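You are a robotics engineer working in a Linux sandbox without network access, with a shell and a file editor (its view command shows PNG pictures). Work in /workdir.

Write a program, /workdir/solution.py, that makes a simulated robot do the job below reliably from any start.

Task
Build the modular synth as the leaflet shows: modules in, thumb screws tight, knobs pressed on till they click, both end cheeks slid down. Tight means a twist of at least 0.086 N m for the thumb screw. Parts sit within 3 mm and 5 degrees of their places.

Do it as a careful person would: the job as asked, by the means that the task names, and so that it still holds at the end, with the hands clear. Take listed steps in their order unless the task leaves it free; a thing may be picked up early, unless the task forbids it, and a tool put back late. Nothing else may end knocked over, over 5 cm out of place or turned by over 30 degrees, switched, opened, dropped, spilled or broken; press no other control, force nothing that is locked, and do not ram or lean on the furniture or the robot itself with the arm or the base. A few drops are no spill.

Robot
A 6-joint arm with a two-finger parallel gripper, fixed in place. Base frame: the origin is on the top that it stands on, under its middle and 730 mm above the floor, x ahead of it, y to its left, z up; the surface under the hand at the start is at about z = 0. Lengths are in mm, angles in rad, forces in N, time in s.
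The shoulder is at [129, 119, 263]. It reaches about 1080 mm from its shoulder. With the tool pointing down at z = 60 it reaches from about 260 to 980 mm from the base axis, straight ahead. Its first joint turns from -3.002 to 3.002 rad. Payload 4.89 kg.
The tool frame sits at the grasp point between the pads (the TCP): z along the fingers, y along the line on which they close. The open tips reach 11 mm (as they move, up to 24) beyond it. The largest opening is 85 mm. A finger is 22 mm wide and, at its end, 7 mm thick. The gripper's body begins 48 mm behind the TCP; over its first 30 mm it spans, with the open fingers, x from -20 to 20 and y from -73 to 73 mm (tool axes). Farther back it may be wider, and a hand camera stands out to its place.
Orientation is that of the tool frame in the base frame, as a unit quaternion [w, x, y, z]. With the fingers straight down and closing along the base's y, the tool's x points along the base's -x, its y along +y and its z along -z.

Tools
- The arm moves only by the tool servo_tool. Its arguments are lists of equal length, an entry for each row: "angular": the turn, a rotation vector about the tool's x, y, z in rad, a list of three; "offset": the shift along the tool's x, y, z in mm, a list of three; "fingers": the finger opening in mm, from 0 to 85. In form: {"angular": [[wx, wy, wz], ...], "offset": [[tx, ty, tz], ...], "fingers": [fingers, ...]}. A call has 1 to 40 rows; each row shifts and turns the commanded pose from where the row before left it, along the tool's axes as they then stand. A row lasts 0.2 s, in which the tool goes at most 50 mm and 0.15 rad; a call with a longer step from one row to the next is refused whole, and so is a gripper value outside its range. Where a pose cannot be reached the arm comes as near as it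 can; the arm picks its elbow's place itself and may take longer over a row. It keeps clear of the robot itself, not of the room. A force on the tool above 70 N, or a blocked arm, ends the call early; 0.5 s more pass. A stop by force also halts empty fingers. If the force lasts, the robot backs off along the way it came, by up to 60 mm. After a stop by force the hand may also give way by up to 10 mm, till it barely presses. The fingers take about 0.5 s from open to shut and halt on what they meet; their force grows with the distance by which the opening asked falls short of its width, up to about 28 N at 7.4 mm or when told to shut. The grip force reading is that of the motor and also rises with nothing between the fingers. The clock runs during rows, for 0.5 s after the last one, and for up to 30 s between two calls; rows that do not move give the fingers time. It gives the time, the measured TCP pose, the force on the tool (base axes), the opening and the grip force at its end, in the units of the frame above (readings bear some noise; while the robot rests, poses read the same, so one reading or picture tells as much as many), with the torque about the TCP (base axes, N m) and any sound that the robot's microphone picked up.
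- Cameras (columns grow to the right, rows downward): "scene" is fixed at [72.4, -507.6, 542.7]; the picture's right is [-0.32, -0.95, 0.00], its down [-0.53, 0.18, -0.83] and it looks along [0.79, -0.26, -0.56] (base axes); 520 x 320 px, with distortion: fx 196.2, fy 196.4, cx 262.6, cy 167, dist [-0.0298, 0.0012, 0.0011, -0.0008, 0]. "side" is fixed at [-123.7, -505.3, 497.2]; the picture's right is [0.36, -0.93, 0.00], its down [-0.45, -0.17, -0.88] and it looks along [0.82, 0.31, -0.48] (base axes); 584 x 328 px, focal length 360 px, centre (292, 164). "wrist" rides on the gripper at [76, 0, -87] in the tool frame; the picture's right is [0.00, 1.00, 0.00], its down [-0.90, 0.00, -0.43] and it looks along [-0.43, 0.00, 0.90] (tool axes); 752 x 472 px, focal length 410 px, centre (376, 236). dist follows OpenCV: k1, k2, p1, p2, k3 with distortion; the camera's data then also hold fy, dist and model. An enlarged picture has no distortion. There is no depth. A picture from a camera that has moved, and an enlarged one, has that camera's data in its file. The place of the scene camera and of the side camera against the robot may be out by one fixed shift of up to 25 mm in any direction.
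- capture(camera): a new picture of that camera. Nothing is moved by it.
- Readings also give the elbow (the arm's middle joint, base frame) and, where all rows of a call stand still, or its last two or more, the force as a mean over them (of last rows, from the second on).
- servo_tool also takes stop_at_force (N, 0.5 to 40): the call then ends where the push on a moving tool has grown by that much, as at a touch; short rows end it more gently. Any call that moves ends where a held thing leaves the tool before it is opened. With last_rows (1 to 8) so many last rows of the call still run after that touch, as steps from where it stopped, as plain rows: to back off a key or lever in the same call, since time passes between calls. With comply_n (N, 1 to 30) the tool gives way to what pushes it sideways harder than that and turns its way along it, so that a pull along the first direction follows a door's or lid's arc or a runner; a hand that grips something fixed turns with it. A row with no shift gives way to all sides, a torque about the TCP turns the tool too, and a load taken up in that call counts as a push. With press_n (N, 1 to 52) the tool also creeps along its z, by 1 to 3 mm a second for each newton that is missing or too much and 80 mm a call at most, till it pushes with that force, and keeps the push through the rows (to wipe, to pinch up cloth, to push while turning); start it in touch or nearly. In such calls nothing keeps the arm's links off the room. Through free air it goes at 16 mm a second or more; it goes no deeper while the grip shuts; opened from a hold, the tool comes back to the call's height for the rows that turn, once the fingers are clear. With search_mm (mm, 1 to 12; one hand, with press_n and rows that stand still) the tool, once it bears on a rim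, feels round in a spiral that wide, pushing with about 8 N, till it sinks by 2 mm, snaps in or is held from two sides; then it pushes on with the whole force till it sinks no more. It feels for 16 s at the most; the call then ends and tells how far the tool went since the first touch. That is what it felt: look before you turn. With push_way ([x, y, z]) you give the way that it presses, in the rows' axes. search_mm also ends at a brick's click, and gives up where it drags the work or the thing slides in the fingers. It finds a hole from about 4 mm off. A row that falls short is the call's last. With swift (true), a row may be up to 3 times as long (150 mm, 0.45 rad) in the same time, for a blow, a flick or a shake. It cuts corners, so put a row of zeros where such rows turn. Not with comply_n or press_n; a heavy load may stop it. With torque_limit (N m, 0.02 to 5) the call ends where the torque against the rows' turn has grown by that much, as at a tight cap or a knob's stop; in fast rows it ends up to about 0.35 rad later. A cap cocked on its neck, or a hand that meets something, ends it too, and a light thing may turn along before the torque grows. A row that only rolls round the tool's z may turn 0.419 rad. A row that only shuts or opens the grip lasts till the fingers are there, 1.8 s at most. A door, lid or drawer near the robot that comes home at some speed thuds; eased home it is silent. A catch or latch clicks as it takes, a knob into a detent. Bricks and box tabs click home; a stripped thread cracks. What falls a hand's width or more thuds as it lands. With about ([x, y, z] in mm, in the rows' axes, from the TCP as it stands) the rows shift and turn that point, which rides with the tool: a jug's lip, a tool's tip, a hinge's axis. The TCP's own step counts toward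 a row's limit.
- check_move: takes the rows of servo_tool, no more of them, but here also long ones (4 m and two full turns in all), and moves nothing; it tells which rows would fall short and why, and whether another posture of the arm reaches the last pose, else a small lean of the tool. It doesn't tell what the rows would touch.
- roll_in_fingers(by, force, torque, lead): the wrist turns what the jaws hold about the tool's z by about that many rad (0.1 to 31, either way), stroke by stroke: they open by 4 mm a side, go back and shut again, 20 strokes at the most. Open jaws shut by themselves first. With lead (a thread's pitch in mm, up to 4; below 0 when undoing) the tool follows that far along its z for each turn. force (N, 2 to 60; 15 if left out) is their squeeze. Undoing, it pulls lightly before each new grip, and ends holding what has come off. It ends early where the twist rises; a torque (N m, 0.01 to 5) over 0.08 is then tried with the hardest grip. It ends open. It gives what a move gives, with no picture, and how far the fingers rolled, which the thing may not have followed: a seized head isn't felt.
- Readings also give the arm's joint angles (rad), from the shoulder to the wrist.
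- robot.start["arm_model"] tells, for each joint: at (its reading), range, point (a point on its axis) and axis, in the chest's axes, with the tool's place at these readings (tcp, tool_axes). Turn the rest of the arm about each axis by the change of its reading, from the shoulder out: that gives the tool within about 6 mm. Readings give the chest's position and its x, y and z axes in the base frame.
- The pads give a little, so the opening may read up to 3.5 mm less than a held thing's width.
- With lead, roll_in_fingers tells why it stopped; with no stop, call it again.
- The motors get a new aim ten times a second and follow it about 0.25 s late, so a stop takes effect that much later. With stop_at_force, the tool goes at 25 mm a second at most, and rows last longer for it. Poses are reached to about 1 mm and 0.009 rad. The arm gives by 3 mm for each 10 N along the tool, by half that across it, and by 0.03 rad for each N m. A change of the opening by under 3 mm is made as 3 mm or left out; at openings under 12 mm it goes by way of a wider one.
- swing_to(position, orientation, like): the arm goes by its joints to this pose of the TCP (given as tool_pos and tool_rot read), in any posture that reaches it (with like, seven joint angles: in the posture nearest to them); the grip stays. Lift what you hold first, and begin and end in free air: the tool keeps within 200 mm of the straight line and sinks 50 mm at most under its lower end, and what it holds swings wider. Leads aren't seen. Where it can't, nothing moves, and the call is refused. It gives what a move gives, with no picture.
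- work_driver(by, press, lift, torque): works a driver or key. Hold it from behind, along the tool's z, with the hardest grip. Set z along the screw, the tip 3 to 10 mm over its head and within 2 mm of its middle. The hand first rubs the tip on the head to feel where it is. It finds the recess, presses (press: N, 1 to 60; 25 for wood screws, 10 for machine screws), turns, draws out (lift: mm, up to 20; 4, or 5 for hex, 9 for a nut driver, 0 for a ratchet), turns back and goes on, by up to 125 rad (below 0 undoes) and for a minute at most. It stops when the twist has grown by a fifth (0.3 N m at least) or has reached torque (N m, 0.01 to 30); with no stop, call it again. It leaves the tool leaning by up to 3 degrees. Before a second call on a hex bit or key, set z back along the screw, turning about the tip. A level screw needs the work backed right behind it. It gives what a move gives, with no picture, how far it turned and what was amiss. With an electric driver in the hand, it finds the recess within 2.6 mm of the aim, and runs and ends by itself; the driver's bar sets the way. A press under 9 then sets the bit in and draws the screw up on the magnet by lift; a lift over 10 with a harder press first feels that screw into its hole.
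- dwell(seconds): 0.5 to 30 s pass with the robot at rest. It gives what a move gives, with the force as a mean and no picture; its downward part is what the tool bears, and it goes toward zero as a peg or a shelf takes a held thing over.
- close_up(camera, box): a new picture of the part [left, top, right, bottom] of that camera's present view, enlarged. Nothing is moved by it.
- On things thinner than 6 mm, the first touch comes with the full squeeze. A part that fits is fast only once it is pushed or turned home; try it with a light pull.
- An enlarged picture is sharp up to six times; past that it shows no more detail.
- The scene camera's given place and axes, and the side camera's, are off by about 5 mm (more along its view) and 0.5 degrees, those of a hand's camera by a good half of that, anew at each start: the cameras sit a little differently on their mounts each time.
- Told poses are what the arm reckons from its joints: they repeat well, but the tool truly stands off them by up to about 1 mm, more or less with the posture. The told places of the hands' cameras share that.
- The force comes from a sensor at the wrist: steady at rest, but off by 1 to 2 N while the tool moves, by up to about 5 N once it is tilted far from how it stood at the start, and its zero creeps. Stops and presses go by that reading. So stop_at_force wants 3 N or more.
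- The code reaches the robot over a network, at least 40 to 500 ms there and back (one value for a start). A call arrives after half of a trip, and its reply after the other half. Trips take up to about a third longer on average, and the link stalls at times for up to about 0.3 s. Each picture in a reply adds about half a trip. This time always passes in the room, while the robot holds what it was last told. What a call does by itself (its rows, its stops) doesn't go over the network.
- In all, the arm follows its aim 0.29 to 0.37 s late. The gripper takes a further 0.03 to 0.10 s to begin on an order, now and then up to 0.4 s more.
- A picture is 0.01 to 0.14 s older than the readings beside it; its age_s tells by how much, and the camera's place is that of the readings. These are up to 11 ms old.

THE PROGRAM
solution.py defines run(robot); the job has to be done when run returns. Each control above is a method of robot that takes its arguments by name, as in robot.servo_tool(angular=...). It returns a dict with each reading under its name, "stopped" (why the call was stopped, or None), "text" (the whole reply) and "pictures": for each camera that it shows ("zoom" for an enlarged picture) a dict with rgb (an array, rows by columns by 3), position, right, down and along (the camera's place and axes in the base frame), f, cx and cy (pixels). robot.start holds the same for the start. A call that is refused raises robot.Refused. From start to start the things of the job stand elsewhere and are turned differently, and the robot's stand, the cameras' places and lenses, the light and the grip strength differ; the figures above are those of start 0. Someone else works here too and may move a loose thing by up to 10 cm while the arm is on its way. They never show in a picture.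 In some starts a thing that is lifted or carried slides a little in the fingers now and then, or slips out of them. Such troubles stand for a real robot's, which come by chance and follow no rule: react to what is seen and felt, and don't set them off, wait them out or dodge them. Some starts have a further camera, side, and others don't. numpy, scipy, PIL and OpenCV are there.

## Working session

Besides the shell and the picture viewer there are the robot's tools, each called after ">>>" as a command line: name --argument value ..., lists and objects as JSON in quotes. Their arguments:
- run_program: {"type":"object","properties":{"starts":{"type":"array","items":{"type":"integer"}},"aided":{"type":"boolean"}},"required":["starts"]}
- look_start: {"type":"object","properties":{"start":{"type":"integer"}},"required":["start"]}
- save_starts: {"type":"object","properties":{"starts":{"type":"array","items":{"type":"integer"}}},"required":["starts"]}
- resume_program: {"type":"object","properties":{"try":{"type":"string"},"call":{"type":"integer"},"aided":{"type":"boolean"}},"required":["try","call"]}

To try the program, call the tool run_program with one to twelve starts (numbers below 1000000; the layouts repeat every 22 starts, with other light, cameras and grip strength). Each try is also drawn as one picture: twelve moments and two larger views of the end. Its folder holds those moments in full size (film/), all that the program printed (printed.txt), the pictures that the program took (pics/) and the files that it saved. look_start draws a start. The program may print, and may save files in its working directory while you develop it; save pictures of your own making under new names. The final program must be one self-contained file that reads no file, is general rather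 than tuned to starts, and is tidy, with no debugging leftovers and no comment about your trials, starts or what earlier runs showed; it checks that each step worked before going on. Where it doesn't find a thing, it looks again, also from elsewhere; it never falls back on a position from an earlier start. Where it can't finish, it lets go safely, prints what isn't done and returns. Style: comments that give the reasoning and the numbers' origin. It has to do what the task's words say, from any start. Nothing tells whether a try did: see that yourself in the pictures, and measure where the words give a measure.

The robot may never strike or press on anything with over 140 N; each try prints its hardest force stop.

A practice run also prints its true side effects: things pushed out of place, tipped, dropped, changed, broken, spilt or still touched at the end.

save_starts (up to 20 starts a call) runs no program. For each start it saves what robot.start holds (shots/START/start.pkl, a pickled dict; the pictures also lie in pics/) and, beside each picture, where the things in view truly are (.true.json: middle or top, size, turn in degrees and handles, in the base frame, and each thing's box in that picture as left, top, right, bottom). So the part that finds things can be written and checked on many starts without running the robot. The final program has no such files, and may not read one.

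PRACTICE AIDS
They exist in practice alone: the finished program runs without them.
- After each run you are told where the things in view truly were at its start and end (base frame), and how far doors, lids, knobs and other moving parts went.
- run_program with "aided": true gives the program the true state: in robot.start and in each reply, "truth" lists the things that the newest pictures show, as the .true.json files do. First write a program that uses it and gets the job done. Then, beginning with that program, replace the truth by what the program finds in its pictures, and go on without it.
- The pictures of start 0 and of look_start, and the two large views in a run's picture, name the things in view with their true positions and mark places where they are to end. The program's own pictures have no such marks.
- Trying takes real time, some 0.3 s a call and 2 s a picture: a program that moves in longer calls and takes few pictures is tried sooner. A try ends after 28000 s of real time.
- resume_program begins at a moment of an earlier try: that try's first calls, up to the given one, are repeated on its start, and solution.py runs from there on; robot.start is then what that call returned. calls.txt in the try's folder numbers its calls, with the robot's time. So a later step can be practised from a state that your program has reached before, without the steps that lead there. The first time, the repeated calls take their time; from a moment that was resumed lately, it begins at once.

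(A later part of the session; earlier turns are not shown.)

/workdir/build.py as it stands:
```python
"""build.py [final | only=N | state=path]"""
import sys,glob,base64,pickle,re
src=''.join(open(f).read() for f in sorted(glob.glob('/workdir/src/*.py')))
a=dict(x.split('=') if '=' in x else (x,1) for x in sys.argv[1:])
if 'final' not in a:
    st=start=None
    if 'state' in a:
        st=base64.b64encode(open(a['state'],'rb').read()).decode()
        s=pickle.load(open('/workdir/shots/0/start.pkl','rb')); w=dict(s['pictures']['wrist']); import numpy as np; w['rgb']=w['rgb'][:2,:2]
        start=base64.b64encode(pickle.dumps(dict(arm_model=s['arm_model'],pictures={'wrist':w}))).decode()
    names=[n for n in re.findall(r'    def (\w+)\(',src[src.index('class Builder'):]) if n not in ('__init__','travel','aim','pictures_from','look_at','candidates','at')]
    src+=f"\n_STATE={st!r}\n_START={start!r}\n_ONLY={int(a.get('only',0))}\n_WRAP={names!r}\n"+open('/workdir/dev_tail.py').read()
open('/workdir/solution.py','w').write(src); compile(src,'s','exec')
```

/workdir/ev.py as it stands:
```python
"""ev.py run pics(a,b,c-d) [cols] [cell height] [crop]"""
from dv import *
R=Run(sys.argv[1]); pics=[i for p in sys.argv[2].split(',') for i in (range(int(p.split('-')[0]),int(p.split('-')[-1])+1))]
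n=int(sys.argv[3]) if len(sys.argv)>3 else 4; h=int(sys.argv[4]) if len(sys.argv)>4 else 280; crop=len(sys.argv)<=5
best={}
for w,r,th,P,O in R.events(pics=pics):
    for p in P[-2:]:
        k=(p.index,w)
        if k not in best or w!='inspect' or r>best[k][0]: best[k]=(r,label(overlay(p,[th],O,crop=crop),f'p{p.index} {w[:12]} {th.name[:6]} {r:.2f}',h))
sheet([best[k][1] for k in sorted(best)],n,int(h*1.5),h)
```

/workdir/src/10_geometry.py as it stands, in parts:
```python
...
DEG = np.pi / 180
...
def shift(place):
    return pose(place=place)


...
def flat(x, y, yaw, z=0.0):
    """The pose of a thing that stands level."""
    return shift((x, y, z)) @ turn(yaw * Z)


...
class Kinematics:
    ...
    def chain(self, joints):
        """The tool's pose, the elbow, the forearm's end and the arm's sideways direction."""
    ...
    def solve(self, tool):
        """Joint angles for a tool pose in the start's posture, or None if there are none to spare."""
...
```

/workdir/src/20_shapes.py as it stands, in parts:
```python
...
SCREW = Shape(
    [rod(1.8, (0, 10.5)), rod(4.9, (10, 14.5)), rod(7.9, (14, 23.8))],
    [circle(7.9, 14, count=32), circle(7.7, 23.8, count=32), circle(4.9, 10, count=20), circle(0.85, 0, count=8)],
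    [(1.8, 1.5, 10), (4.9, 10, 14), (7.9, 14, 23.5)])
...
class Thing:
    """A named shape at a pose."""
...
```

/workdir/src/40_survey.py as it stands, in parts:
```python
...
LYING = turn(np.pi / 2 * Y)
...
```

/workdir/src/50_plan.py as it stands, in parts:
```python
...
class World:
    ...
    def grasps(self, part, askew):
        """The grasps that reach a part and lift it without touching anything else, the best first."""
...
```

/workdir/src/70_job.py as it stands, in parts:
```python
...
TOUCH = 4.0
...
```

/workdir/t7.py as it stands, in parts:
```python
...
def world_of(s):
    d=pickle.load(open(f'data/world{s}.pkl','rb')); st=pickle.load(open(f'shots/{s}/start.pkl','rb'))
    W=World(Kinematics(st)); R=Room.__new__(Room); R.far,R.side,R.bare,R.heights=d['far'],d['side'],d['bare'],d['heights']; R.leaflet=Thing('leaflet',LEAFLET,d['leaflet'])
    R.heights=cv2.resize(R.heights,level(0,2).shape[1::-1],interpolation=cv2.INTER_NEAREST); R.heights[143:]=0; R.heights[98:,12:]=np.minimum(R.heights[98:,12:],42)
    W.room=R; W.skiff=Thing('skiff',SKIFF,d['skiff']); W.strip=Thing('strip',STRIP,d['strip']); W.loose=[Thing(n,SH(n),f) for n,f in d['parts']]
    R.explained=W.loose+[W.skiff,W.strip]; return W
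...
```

View /workdir/v/a.png

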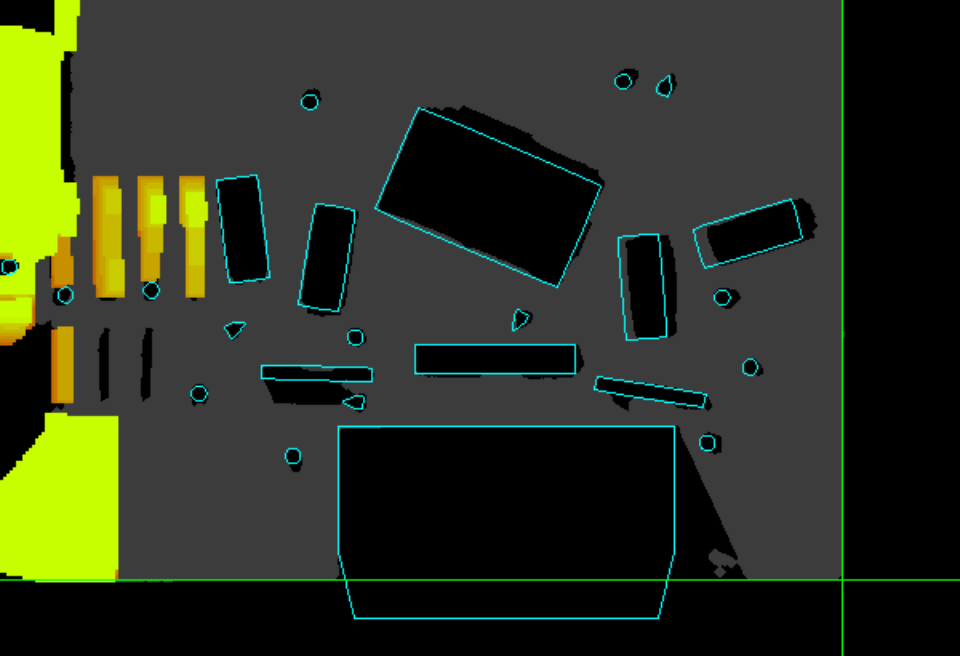

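```bash
cd /workdir && python - <<'EOF'
import pickle,zlib,cv2
s=pickle.loads(zlib.decompress(open('runs/012_start0/state_0121_build.pkl','rb').read()))
s['room']['heights']=cv2.resize(s['room']['heights'],(300,250),interpolation=cv2.INTER_NEAREST)
open('data/st0_121.pkl','wb').write(zlib.compress(pickle.dumps(s)))
EOF
python build.py state=data/st0_121.pkl
```

```text
(no output)
```

>>> resume_program --try "012_start0" --call 120 --aided true

```text
start 0: the program ran to its end; ended at 1148 s after 377 calls; force stops 0; side effects: none; picture: runs/014_start0/film.png
truly, at the start (base frame, mm): synth skiff middle [651.0, -166.0, 30.0], turned 157.0 degrees; oscillator module middle [449.0, -241.0, 24.0], turned 171.0 degrees; filter module middle [975.0, -212.0, 24.0], turned 107.0 degrees; envelope module middle [345.0, -206.0, 24.0], turned 7.0 degrees; amplifier module middle [843.0, -278.0, 24.0], turned -175.0 degrees; wooden end cheek middle [853.0, -409.0, 28.0], turned -99.0 degrees; wooden end cheek middle [436.0, -386.0, 28.0], turned -91.0 degrees; thumb screw middle [872.0, -26.0, 8.0], turned -110.0 degrees; thumb screw middle [688.0, -321.0, 8.0], turned 61.0 degrees; thumb screw middle [336.0, -329.0, 8.0], turned -150.0 degrees; thumb screw middle [482.0, -422.0, 8.0], turned -5.0 degrees; red knob middle [943.0, -291.0, 9.0], turned -23.0 degrees; red knob middle [484.0, -341.0, 9.0], turned 9.0 degrees; yellow knob middle [819.0, -22.0, 9.0], turned 63.0 degrees; yellow knob middle [428.0, -47.0, 9.0], turned 39.0 degrees; blue knob middle [289.0, -411.0, 9.0], turned -99.0 degrees
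truly, at the end (base frame, mm): synth skiff middle [650.0, -167.0, 30.0], turned 156.0 degrees; oscillator module middle [721.0, -199.0, 50.0], turned 156.0 degrees; filter module middle [673.0, -178.0, 50.0], turned 156.0 degrees; envelope module middle [626.0, -157.0, 50.0], turned 156.0 degrees; amplifier module middle [579.0, -136.0, 50.0], turned 156.0 degrees; wooden end cheek middle [853.0, -409.0, 28.0], turned -99.0 degrees; wooden end cheek middle [436.0, -386.0, 28.0], turned -91.0 degrees; thumb screw middle [559.0, 39.0, 8.0], turned -116.0 degrees; thumb screw middle [650.0, -232.0, 56.0], turned -109.0 degrees; thumb screw middle [482.0, -422.0, 8.0], turned -5.0 degrees; red knob middle [943.0, -291.0, 9.0], turned -23.0 degrees; red knob middle [484.0, -341.0, 9.0], turned 9.0 degrees; yellow knob middle [819.0, -22.0, 9.0], turned 63.0 degrees; yellow knob middle [428.0, -47.0, 9.0], turned 39.0 degrees; blue knob middle [289.0, -411.0, 9.0], turned -99.0 degrees; white knob middle [977.0, -379.0, 9.0], turned -115.0 degrees
thumb screw of the oscillator: the thumb screw of the oscillator does not go in
thumb screw of the filter: a move fell short
thumb screw of the filter: a move fell short
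thumb screw of the filter: a move fell short
thumb screw of the envelope: a move fell short
thumb screw of the envelope: a move fell short
thumb screw of the envelope: a move fell short
thumb screw of the envelope: a move fell short
the thumb screw of the envelope failed 4 times
Not done: thumb screw of the envelope, thumb screw of the amplifier, rear red knob, front red knob, rear yellow knob, front yellow knob, rear blue knob, front blue knob, rear white knob, front white knob, left cheek, right cheek
calls 377 pics 128 t 1148 real 1393 cpu 100
```

```bash
cd /workdir && cat > lg.sh <<'EOF'
#!/bin/bash
# lg.sh run from to  : compact log by call numbers
awk -v a=$2 -v b=$3 '$1>=a && $1<=b' /workdir/runs/$1/log.txt | grep -v -E 'measure_held \.|measure_skiff [a-z]|hand_over|let_go$|loose |yellow knob$' | sed -e 's/stopped in row \([0-9]*\): the force.*aske/TOUCH r\1/' -e 's/  */ /g' | cut -c1-${4:-170}
EOF
chmod +x lg.sh; ./lg.sh 014_start0 0 42; echo; grep -n -B4 'fell short' runs/014_start0/log.txt | head -24 | cut -c1-250; python ev.py 014_start0 2-9 5 240
```

```text
 0 p0 0 build thumb screw of the oscillator
 0 p0 0 fetch thumb screw of the oscillator
 0 p0 0 inspect <screw [871.9 -26.3 8. ] yaw -110.8 z[-0.36, -0.93, 0.0]>
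 1 p0 210 ~servo n13 f -> [884.9, -26.8, 160.6] w85.3 F[-0.4, -0.8, -0.4] 
 2 p1 210 best_of 0.69 screw
 2 p1 210 -> True <screw [872.3 -26.1 8. ] yaw -109.2 z[-0.33, -0.94, 0.0]> TRUE [872.0, -26.0, 8.0] yaw -110.0 tilt 91
 2 p1 210 take <screw [872.3 -26.1 8. ] yaw -109.2 z[-0.33, -0.94, 0.0]> grasp(tilt 54 w16 o32 askew False)
 3 p1 214 ~servo n17 f -> [853.6, -81.5, 99.9] w31.9 F[0.8, 0.7, -1.5] 
 4 p2 214 merit 0.62 in take
 5 p2 217 ~servo n4 f4.0 -> [861.7, -56.1, 45.9] w31.9 F[0.6, 0.3, -1.5] 
 6 p2 219 ~servo n5 f4.0 -> [864.7, -44.4, 24.8] w31.9 F[0.4, 0.2, -1.2] 
 7 p2 221 ~servo n3 f -> [864.7, -44.5, 24.7] w15.7 F[0.4, 0.0, -1.5] 
 8 p2 223 ~servo n8 f -> [865.6, -44.5, 106.8] w15.7 F[0.4, 0.5, -2.2] 
 8 p2 223 insert thumb screw of the oscillator
 9 p2 229 ~servo n25 f -> [691.0, -266.5, 126.7] w15.7 F[0.8, -0.1, -1.5] 
 10 p3 229 fit_held 0.73 moved 1.0 0.3deg
 10 p3 229 held [ 5.4 0. 35.9] [-0.592, -0.002, -0.806] <screw [ 697.5 -251.2 106.2] yaw 66.7 z[0.01, 0.01, 1.0]> TRUE [698.0, -251.0, 106.0] yaw -117.0 tilt 2
 10 p3 229 support 0.73 in measure_skiff
 10 p3 229 skiff <skiff [ 650.6 -168. 26.6] yaw 157.0> seat <screw [ 698.5 -252.2 56.8] yaw 157.0>
 11 p3 232 ~servo n5 f8.0 -> [691.9, -266.7, 93.1] w15.7 F[0.3, 0.0, -1.2] 
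 12 p4 232 fit_held 0.82 moved 0.6 0.1deg
 12 p4 232 held [ 5.1 -0. 36.4] [-0.593, -0.003, -0.805] <screw [ 698.9 -250.7 72.7] yaw 66.7> TRUE [699.0, -251.0, 73.0] yaw -117.0 tilt 1
 12 p4 232 support 0.70 in measure_skiff
 12 p4 232 skiff <skiff [ 650.6 -168.4 26.6] yaw 156.9> seat <screw [ 698.3 -252.6 56.8] yaw 156.9>
 13 p4 233 ~servo n1 f -> [691.4, -268.5, 89.9] w15.7 F[0.4, 0.4, -1.1] 
 14 p4 235 ~servo n5 f6.0 -> [691.4, -268.7, 86.3] w15.7 F[0.7, -0.5, -0.2] TOUCH r5
 15 p5 235 fit_held 0.87 moved 0.4 0.2deg
 15 p5 235 held [ 4.9 0.2 36.3] [-0.591, -0.004, -0.807] <screw [ 698.3 -252.7 66. ] yaw 66.7> TRUE [698.0, -253.0, 66.0] yaw -117.0 tilt 1
 16 p5 236 ~servo n2 f -> [691.4, -268.4, 92.9] w15.7 F[0.4, -0.3, -1.5] 
 17 p5 237 ~servo n2 f8.0 -> [691.4, -268.4, 92.9] w15.7 F[0.6, -0.1, -1.4] 
 18 p6 237 fit_held 0.83 moved 0.5 0.1deg
 18 p6 237 held [ 4.5 0.1 36.6] [-0.59, -0.003, -0.807] <screw [ 698.5 -252. 72.6] yaw 66.7> TRUE [698.0, -253.0, 73.0] yaw -117.0 tilt 1
 18 p6 237 support 0.70 in measure_skiff
 18 p6 237 skiff <skiff [ 650.5 -167.9 26.6] yaw 156.8> seat <screw [ 698.1 -252.3 56.8] yaw 156.8>
 19 p6 239 ~servo n1 f -> [691.5, -268.6, 90.0] w15.7 F[0.5, -0.3, -0.9] 
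 20 p6 240 ~servo n1 f -> [691.0, -269.2, 90.5] w15.7 F[0.8, -0.5, -1.3] 
 21 p6 240 ~servo n1 f -> [691.4, -268.2, 89.5] w15.7 F[0.3, -0.1, -1.2] 
 22 p6 242 ~servo n1 f -> [690.3, -269.0, 90.7] w15.7 F[0.6, -0.2, -1.1] 
 23 p6 244 ~servo n6 f6.0 -> [691.5, -268.5, 86.5] w15.7 F[0.3, -0.7, -0.6] TOUCH r6
 24 p7 244 fit_held 0.85 moved 0.8 0.1deg
 24 p7 244 held [ 5.3 -0.1 36.3] [-0.592, -0.004, -0.806] <screw [ 698.6 -252.8 66. ] yaw 66.8> TRUE [698.0, -253.0, 66.0] yaw -117.0 tilt 1
 25 p7 245 ~servo n2 f -> [691.3, -268.5, 92.7] w15.7 F[0.5, -0.5, -1.4] 
 26 p7 246 ~servo n2 f8.0 -> [691.4, -268.5, 92.8] w15.7 F[0.3, -0.4, -1.3] 
 27 p8 246 fit_held 0.83 moved 0.8 0.1deg
 27 p8 246 held [ 4.6 0. 36.6] [-0.593, -0.004, -0.805] <screw [ 698.6 -252. 72.4] yaw 66.8> TRUE [698.0, -253.0, 73.0] yaw -117.0 tilt 1
 27 p8 246 support 0.70 in measure_skiff
 27 p8 246 skiff <skiff [ 650.5 -167.8 26.6] yaw 156.8> seat <screw [ 698. -252.2 56.8] yaw 156.8>
 28 p8 247 ~servo n1 f -> [689.4, -267.7, 90.5] w15.7 F[0.7, -0.7, -1.0] 
 29 p8 248 ~servo n1 f -> [690.5, -268.0, 90.8] w15.7 F[0.7, -0.5, -0.9] 
 30 p8 249 ~servo n1 f -> [690.3, -268.0, 89.5] w15.7 F[0.5, -0.2, -1.3] 
 31 p8 250 ~servo n1 f -> [689.0, -268.5, 90.6] w15.7 F[1.0, -0.5, -1.4] 
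 32 p8 252 ~servo n6 f6.0 -> [690.4, -268.3, 86.5] w15.7 F[0.4, -0.9, -0.2] TOUCH r6
 33 p9 252 fit_held 0.86 moved 0.7 0.2deg
 33 p9 252 held [ 5.2 -0.1 36.3] [-0.59, -0.004, -0.807] <screw [ 697.3 -252.5 66. ] yaw 66.7> TRUE [697.0, -253.0, 66.0] yaw -117.0 tilt 1
 34 p9 254 ~servo n2 f -> [690.5, -268.2, 92.9] w15.7 F[0.5, -0.4, -1.5] 
 35 p9 255 ~servo n2 f8.0 -> [690.5, -268.2, 92.8] w15.7 F[1.1, -0.3, -1.5] 
 36 p10 255 fit_held 0.82 moved 0.3 0.6deg
 36 p10 255 held [ 5.1 0.1 36. ] [-0.599, -0.004, -0.801] <screw [ 697.4 -252.4 72.6] yaw 66.7> TRUE [697.0, -253.0, 73.0] yaw -117.0 tilt 1
 36 p10 255 support 0.70 in measure_skiff
 36 p10 255 skiff <skiff [ 650.4 -167.8 26.6] yaw 156.7> seat <screw [ 697.8 -252.2 56.8] yaw 156.7>
 37 p10 256 ~servo n1 f -> [691.5, -267.9, 90.9] w15.7 F[0.2, -0.2, -1.1] 
 38 p10 257 ~servo n1 f -> [692.5, -268.6, 88.4] w15.7 F[0.5, -0.4, -0.8] 
 39 p10 258 ~servo n1 f -> [691.2, -268.6, 91.1] w15.7 F[0.6, -0.3, -1.3] 
 40 p10 259 ~servo n1 f -> [692.4, -268.9, 89.9] w15.7 F[0.5, -0.5, -1.1] 
 41 p10 261 ~servo n6 f6.0 -> [691.4, -268.8, 86.3] w15.7 F[0.4, -1.0, -0.4] TOUCH r6
 42 p11 261 fit_held 0.86 moved 0.4 0.5deg
 42 p11 261 held [ 5.1 -0.1 36.4] [-0.592, -0.005, -0.806] <screw [ 698.6 -252.9 65.8] yaw 66.5> TRUE [698.0, -253.0, 66.0] yaw -117.0 tilt 1

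329- 183 p52     597     best_of 0.11 yellow knob
330- 183 p52     597     -> True <screw [559.   38.7   8. ] yaw -177.1 z[-1.0, -0.05, 0.0]> TRUE [559.0, 39.0, 8.0] yaw -116.0 tilt 91
331- 183 p52     597    take <screw [559.   38.7   8. ] yaw -177.1 z[-1.0, -0.05, 0.0]> grasp(tilt 54 w16 o32 askew False)
332- 184 p52     604     ~servo n32 f -> [501.4, 35.6, 178.8] w32.5 F[-0.1, 0.1, -1.8] 
333: 184 p52     604     !!! Trouble a move fell short
--
351- 204 p62     644     best_of 0.17 yellow knob
352- 204 p62     644     -> True <screw [559.   38.7   8. ] yaw -177.2 z[-1.0, -0.05, 0.0]> TRUE [559.0, 39.0, 8.0] yaw -116.0 tilt 91
353- 204 p62     644    take <screw [559.   38.7   8. ] yaw -177.2 z[-1.0, -0.05, 0.0]> grasp(tilt 54 w16 o32 askew False)
354- 205 p62     652     ~servo n32 f -> [502.6, 33.0, 135.8] w31.9 F[-0.2, -0.3, -1.5] 
355: 205 p62     652     !!! Trouble a move fell short
--
374- 227 p73     696     best_of 0.16 yellow knob
375- 227 p73     696     -> True <screw [559.2  38.6   8. ] yaw -177.1 z[-1.0, -0.05, 0.0]> TRUE [559.0, 39.0, 8.0] yaw -116.0 tilt 91
376- 227 p73     696    take <screw [559.2  38.6   8. ] yaw -177.1 z[-1.0, -0.05, 0.0]> grasp(tilt 54 w16 o32 askew False)
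377- 228 p73     703     ~servo n32 f -> [502.6, 34.8, 182.1] w31.9 F[-0.1, 0.5, -1.8] 
378: 228 p73     703     !!! Trouble a move fell short
--
499- 309 p96     992     best_of 0.19 yellow knob
500- 309 p96     992     -> True <screw [559.1  38.7   8. ] yaw -177.3 z[-1.0, -0.05, 0.0]> TRUE [559.0, 39.0, 8.0] yaw -116.0 tilt 91
501- 309 p96     992    take <screw [559.1  38.7   8. ] yaw -177.3 z[-1.0, -0.05, 0.0]> grasp(tilt 54 w16 o32 askew False)
502- 310 p96    1000     ~servo n32 f -> [501.0, 36.4, 136.7] w32.5 F[-1.0, 0.2, -2.0] 
503: 310 p96    1000     !!! Trouble a move fell short
--
```

View /workdir/v/a.png

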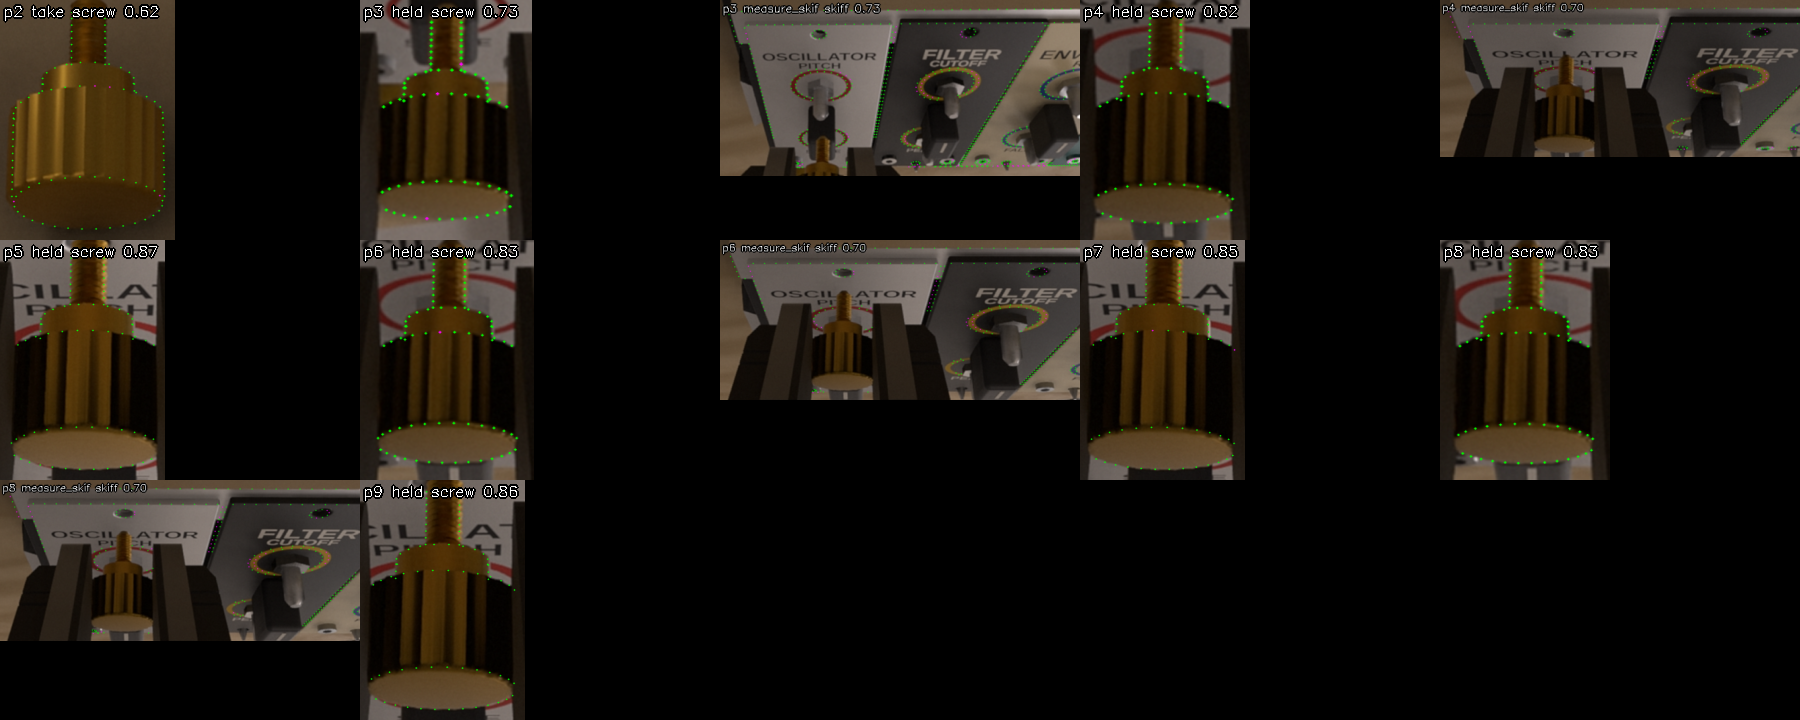

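```bash
cd /workdir && grep -E "held \[|seat <|!!!|-> [0-9-]" runs/014_start0/log.txt | awk '$1<170' | grep -B1 -E "TRUE \[[0-9.]*, [-0-9.]*, (6[0-9]|5[0-9])" | grep -v '^--' | sed -e 's/held \[.*<screw/<screw/' -e 's/  */ /g' -e 's/skiff <.*seat/seat/' | cut -c1-130 | tail -32; cat > p.py <<'EOF'
from t7 import *
W=world_of(0); K=W.kinematics
p=Thing('screw',SCREW,flat(559,38.7,-177*DEG,8)@LYING@shift(-12*Z)); W.loose=[]
for g in itertools.islice(W.grasps(p,False),2):
    for T in (g.hover,g.tool):
        q=K.solve(T); print(T[:3,3],q,[np.round(a) for a in K.chain(q)[1:3]])
EOF
python p.py
```

```text
 24 p7 244 <screw [ 698.6 -252.8 66. ] yaw 66.8> TRUE [698.0, -253.0, 66.0] yaw -117.0 tilt 1
 27 p8 246 seat <screw [ 698. -252.2 56.8] yaw 156.8>
 33 p9 252 <screw [ 697.3 -252.5 66. ] yaw 66.7> TRUE [697.0, -253.0, 66.0] yaw -117.0 tilt 1
 36 p10 255 seat <screw [ 697.8 -252.2 56.8] yaw 156.7>
 42 p11 261 <screw [ 698.6 -252.9 65.8] yaw 66.5> TRUE [698.0, -253.0, 66.0] yaw -117.0 tilt 1
 45 p12 263 seat <screw [ 697.9 -252.1 56.8] yaw 156.8>
 48 p13 266 <screw [ 697.4 -253.7 66. ] yaw 66.6> TRUE [697.0, -254.0, 66.0] yaw -117.0 tilt 1
 51 p14 269 seat <screw [ 698. -252.2 56.8] yaw 156.7>
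 57 p15 275 <screw [ 697.9 -251.9 66.2] yaw 67.1> TRUE [697.0, -253.0, 66.0] yaw -116.0 tilt 1
 60 p16 278 seat <screw [ 698.1 -252.2 56.8] yaw 156.8>
 63 p17 281 <screw [ 696.1 -254. 66.1] yaw 67.1> TRUE [696.0, -254.0, 66.0] yaw -117.0 tilt 1
 66 p18 284 seat <screw [ 698.1 -252.2 56.8] yaw 156.8>
 72 p19 290 <screw [ 699.8 -251.6 65.4] yaw 67.1> TRUE [700.0, -252.0, 65.0] yaw -117.0 tilt 0
 75 p20 292 seat <screw [ 697.9 -252.6 56.8] yaw 156.7>
 80 p21 298 <screw [ 697.3 -251.6 66.1] yaw 67.0> TRUE [697.0, -252.0, 66.0] yaw -117.0 tilt 1
 83 p22 300 seat <screw [ 698.3 -252.5 56.8] yaw 156.9>
 88 p23 305 <screw [ 698.5 -254.6 65.9] yaw 66.7> TRUE [698.0, -255.0, 66.0] yaw -117.0 tilt 1
 113 p35 353 seat <screw [ 697.9 -251.8 56.8] yaw 156.8>
 115 p36 356 <screw [ 698.2 -251.7 65.3] yaw 67.3 z[-0.01, -0.02, 1.0]> TRUE [698.0, -252.0, 65.0] yaw -117.0 tilt 0
 118 p37 358 seat <screw [ 697.9 -252.3 56.8] yaw 156.8>
 121 p38 362 <screw [ 697.7 -252.7 66.1] yaw 66.7> TRUE [697.0, -253.0, 66.0] yaw -117.0 tilt 1
 124 p39 364 seat <screw [ 698.2 -252.4 56.8] yaw 156.7>
 129 p40 370 <screw [ 697.4 -251.7 66.2] yaw 66.9> TRUE [697.0, -252.0, 66.0] yaw -117.0 tilt 1
 132 p41 372 seat <screw [ 698. -252.7 56.8] yaw 156.7>
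 135 p42 376 <screw [ 698.9 -253.2 66. ] yaw 66.9> TRUE [699.0, -254.0, 66.0] yaw -117.0 tilt 0
 138 p43 378 seat <screw [ 697.9 -252.9 56.8] yaw 156.7>
 142 p44 383 <screw [ 697.6 -254. 66.1] yaw 66.9> TRUE [697.0, -254.0, 66.0] yaw -117.0 tilt 0
 145 p45 385 seat <screw [ 697.9 -252.3 56.8] yaw 156.7>
 149 p46 389 <screw [ 698.6 -251.6 62.7] yaw 67.2> TRUE [698.0, -252.0, 63.0] yaw -117.0 tilt 0
 153 p47 397 -> 3.76 TRUE [698.0, -251.0, 60.0] yaw -117.0 tilt 0
 155 p48 399 seat <screw [ 698.4 -252. 56.8] yaw 156.8>
 166 p49 560 -> -1.09 TRUE [698.0, -252.0, 56.0] yaw -139.0 tilt 0
[599.14  40.8   99.69] [-0.11  0.89  1.23  1.19  1.7  -0.1 ] [array([389., -38., 529.]), array([721., -75., 322.])]
[560.61  38.78  23.96] [-0.12  0.93  1.4   1.4   1.71 -0.1 ] [array([399., -42., 517.]), array([681., -77., 247.])]
[591.62  40.41 104.22] [-0.12  0.77  1.4   1.39  1.69 -0.12] [array([355., -36., 567.]), array([676., -75., 346.])]
[559.13  38.71  25.69] [-0.13  0.83  1.54  1.6   1.7  -0.13] [array([372., -41., 549.]), array([642., -76., 267.])]
```

```bash
cd /workdir && ls && wc -l src/*.py && cat build.py dev_tail.py
```

```text
base.py
build.py
c0.npy
data
dev_collect.py
dev_tail.py
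dv.py
ed.py
ev.py
geo0.py
lg.sh
mont.py
p.py
pics
runs
shots
solution.py
src
start0
t1.py
t2.py
t3.py
t4.py
t5.py
t6.py
t7.py
t8.py
t9.py
tools_truth.py
v
  131 src/10_geometry.py
  234 src/20_shapes.py
  255 src/30_fit.py
  239 src/40_survey.py
  321 src/50_plan.py
   96 src/60_arm.py
  421 src/70_job.py
 1697 total
"""build.py [final | only=N | state=path]"""
import sys,glob,base64,pickle,re
src=''.join(open(f).read() for f in sorted(glob.glob('/workdir/src/*.py')))
a=dict(x.split('=') if '=' in x else (x,1) for x in sys.argv[1:])
if 'final' not in a:
    st=start=None
    if 'state' in a:
        st=base64.b64encode(open(a['state'],'rb').read()).decode()
        s=pickle.load(open('/workdir/shots/0/start.pkl','rb')); w=dict(s['pictures']['wrist']); import numpy as np; w['rgb']=w['rgb'][:2,:2]
        start=base64.b64encode(pickle.dumps(dict(arm_model=s['arm_model'],pictures={'wrist':w}))).decode()
    names=[n for n in re.findall(r'    def (\w+)\(',src[src.index('class Builder'):]) if n not in ('__init__','travel','aim','pictures_from','look_at','candidates','at')]
    src+=f"\n_STATE={st!r}\n_START={start!r}\n_ONLY={int(a.get('only',0))}\n_WRAP={names!r}\n"+open('/workdir/dev_tail.py').read()
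open('/workdir/solution.py','w').write(src); compile(src,'s','exec')


# ======================= DEV HARNESS (not in the final program) =======================
import pickle, io, base64, time, traceback, zlib
np.set_printoptions(precision=1, suppress=True, linewidth=200)
_SH = dict(SKIFF=SKIFF, MODULE=MODULE, CHEEK=CHEEK, SCREW=SCREW, KNOB=KNOB, STRIP=STRIP, LEAFLET=LEAFLET, **{f'sk{i}': skiff_with(i) for i in range(5)})
_D = dict(calls=0, pics=0, depth=0, t=0., events=[], truth=None, b=None)
_F = open('log.txt', 'w')
def _log(*a): print(f"{_D['calls']:4d} p{_D['pics']:<3d} {_D['t']:6.0f} " + ' ' * _D['depth'], *a, file=_F, flush=True)
def _enc(o):
    b = _D['b']
    if isinstance(o, Thing): return ('T', o.name, next((k for k, v in _SH.items() if v is o.shape), None), o.frame)
    if isinstance(o, Seat): return ('S', b.seats.index(o))
    if isinstance(o, Picture): return ('P', o.index, o.tool, o.opening_, [_enc(t) for t in o.blinds[1:]])
    if isinstance(o, (list, tuple)): return [_enc(x) for x in o]
    return o
def _dec(o, b):
    if isinstance(o, tuple) and o[0] == 'T': return Thing(o[1], _SH.get(o[2], SKIFF), o[3])
    if isinstance(o, tuple) and o[0] == 'S': return b.seats[o[1]]
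    if isinstance(o, list): return [_dec(x, b) for x in o]
    return o
def _snap(b):
    w = b.world
    return dict(lens=dict(b.arm.lens.__dict__), held=_enc(b.arm.held), held_width=b.arm.held_width, opening=b.arm.opening, surveys=b.surveys, finished=_enc(b.finished), cam=b.arm.camera_in_tool, focal=b.arm.optics,
                room=w.room and {k: _enc(v) for k, v in w.room.__dict__.items()}, offsets=[(_enc(k), v) for k, v in w.offsets.items()], kin=dict(w.kinematics.__dict__),
                world={k: _enc(getattr(w, k)) for k in ('skiff', 'strip', 'loose', 'filled')})
def _restore(b, s):
    w = b.world; b.arm.lens.__dict__.update(s['lens']); b.arm.held = _dec(s['held'], b); b.arm.held_width = s['held_width']; b.arm.opening = s['opening']; b.surveys = s['surveys']; b.finished = _dec(s['finished'], b)
    b.arm.camera_in_tool = s['cam']; b.arm.optics = s['focal']; w.kinematics.__dict__.update(s['kin'])
    if s['room']: w.room = Room.__new__(Room); w.room.__dict__.update({k: _dec(v, b) for k, v in s['room'].items()})
    for k, v in s['offsets']: w.offsets[_dec(k, b)] = v
    for k, v in s['world'].items(): setattr(w, k, _dec(v, b))
def _say(o):
    if isinstance(o, Thing):
        f = o.frame; return f"<{o.name} {o.middle} yaw {yaw_of(f) / DEG:.1f} z{np.round(f[:3, 2], 2).tolist()}>" if abs(f[2, 2]) < .9999 else f"<{o.name} {o.middle} yaw {yaw_of(f) / DEG:.1f}>"
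    if isinstance(o, Seat): return o.label
    if isinstance(o, Grasp): return f"grasp(tilt {np.arccos(min(1, -o.tool[2, 2])) / DEG:.0f} w{o.width} o{o.opening} askew {o.askew})"
    if isinstance(o, (float, np.floating)): return f"{o:.2f}"
    if isinstance(o, (bool, int, str)) or o is None: return str(o)
    return '.'
class _Proxy:
    def __init__(s, r): s._r = r; s.start = r.start; s.Refused = r.Refused
    def __getattr__(s, n):
        def f(**k):
            r = getattr(s._r, n)(**k); _D['calls'] += 1; _D['t'] = r.get('t', _D['t'])
            if r.get('pictures'): _D['pics'] += 1; _D['truth'] = r.get('truth')
            else:
                extra = [l for l in r['text'].splitlines() if l.startswith(('heard', 'fingers rolled', 'strokes'))]
                _log(f"~{n[:5]} n{len(k.get('fingers', []))} f{k.get('stop_at_force', '')} -> {r['tool_pos']} w{r['gripper_width']} F{r['force']}", (r['stopped'] or '')[:70], *extra)
            return r
        return f
_pinit = Picture.__init__
def _pi(s, data, lens, tool, opening, *a): _pinit(s, data, lens, tool, opening, *a); s.index = _D['pics']; s.opening_ = opening
Picture.__init__ = _pi
def _wrap(cls, name):
    f = getattr(cls, name)
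    def g(s, *a, **k):
        if name in ('build', 'insert', 'finish', 'take') and _D['b']:
            open(f"state_{_D['calls']:04d}_{name}.pkl", 'wb').write(zlib.compress(pickle.dumps(_snap(_D['b'])))) if name == 'build' else None
        _log(name, *map(_say, a)); _D['depth'] += 1; t0 = time.process_time()
        try:
            r = f(s, *a, **k)
            if name == 'survey':
                _log('lens', s.arm.lens.error[:3, 3], 'skiff', _say(s.world.skiff), 'far', s.world.room.far, 'leaflet', s.world.room.leaflet.frame[:2, 3]); _log('loose', ' '.join(f"{p.name}{np.round(p.middle[:2]).astype(int).tolist()}" for p in s.world.loose))
            if name == 'measure_held': _log('held', s.arm.held.frame[:3, 3], np.round(s.arm.held.frame[:3, 2], 3).tolist(), _say(s.arm.carried), _true(s.arm.carried))
            if name == 'measure_skiff': _log('skiff', _say(s.world.skiff), 'seat', _say(s.world.seated(a[0])))
            if name == 'inspect': _log('->', r, _say(a[0]), _true(a[0]))
            if name == 'measure_seated': _log('->', _say(r), _true(s.world.seated(a[0])))
            return r
        except Trouble as e:
            if not hasattr(e, 'seen'): e.seen = 1; _log('!!!', type(e).__name__, e)
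            raise
        finally: _D['depth'] -= 1
    setattr(cls, name, g)
def _true(th):
    T = [t for t in _D['truth'] or [] if th.name in t['name']]
    if not T: return ''
    t = min(T, key=lambda t: np.linalg.norm(np.array(t['centre']) - th.middle)); return f"TRUE {t['centre']} yaw {t['yaw']} tilt {t.get('tilt')}"
for _n in _WRAP:
    if hasattr(Builder, _n): _wrap(Builder, _n)
def _spy(name):
    f = globals()[name]
    def g(thing, pictures, others):
        r = f(thing, pictures, others); who = traceback.extract_stack(limit=2)[0].name
        if hasattr(Builder, who) and 1:
            _log(f"{name} {r:.2f} in {who}"); _D['events'].append((who, name, r, _enc(thing), _enc(pictures), _enc(others), dict(pictures[0].lens.__dict__)))
        return r
    globals()[name] = g
_spy('support'); _spy('merit')
_bo = best_of
def best_of(guesses, pictures, others, *a, **k):
    r = _bo(guesses, pictures, others, *a, **k)
    if len(pictures) < 4: _log(f"best_of {r[0]:.2f} {r[1].name}"); _D['events'].append(('inspect', 'merit', r[0], _enc(r[1]), _enc(pictures), _enc(others), dict(pictures[0].lens.__dict__)))
    return r
_fh = fit_held
def fit_held(thing, picture, pads):
    r = _fh(thing, picture, pads); _log(f"fit_held {r[0]:.2f} moved {distance(r[1].frame, thing.frame):.1f} {np.linalg.norm(turn_between(r[1].frame, thing.frame)) / DEG:.1f}deg"); _D['events'].append(('held', 'support', r[0], _enc(r[1]), _enc([picture]), [], dict(picture.lens.__dict__))); return r
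_lo = lead_over
def lead_over(*a):
    r = _lo(*a); _log(f"lead {r:.1f}"); return r
_binit = Builder.__init__
def _bi(s, robot):
    if _STATE:
        st = pickle.loads(zlib.decompress(base64.b64decode(_STATE))); robot.start = dict(robot.start, **pickle.loads(base64.b64decode(_START)))
    _binit(s, robot); _D['b'] = s
    if _STATE: _restore(s, st)
    if _ONLY: s.seats[:] = s.seats[:_ONLY]
Builder.__init__ = _bi
_build = Builder.build
def _b2(s, seat, *a):
    if _STATE and seat in s.finished and not _D.get('begun'): return
    _D['begun'] = 1
    return _build(s, seat, *a)
Builder.build = _b2
_run = run
def run(robot):
    t0 = time.time()
    try: _run(_Proxy(robot))
    except Exception: _log(traceback.format_exc()); print(traceback.format_exc()[-900:])
    finally:
        pickle.dump(_D['events'], open('events.pkl', 'wb')); print(f"calls {_D['calls']} pics {_D['pics']} t {_D['t']:.0f} real {time.time() - t0:.0f} cpu {time.process_time():.0f}")
```

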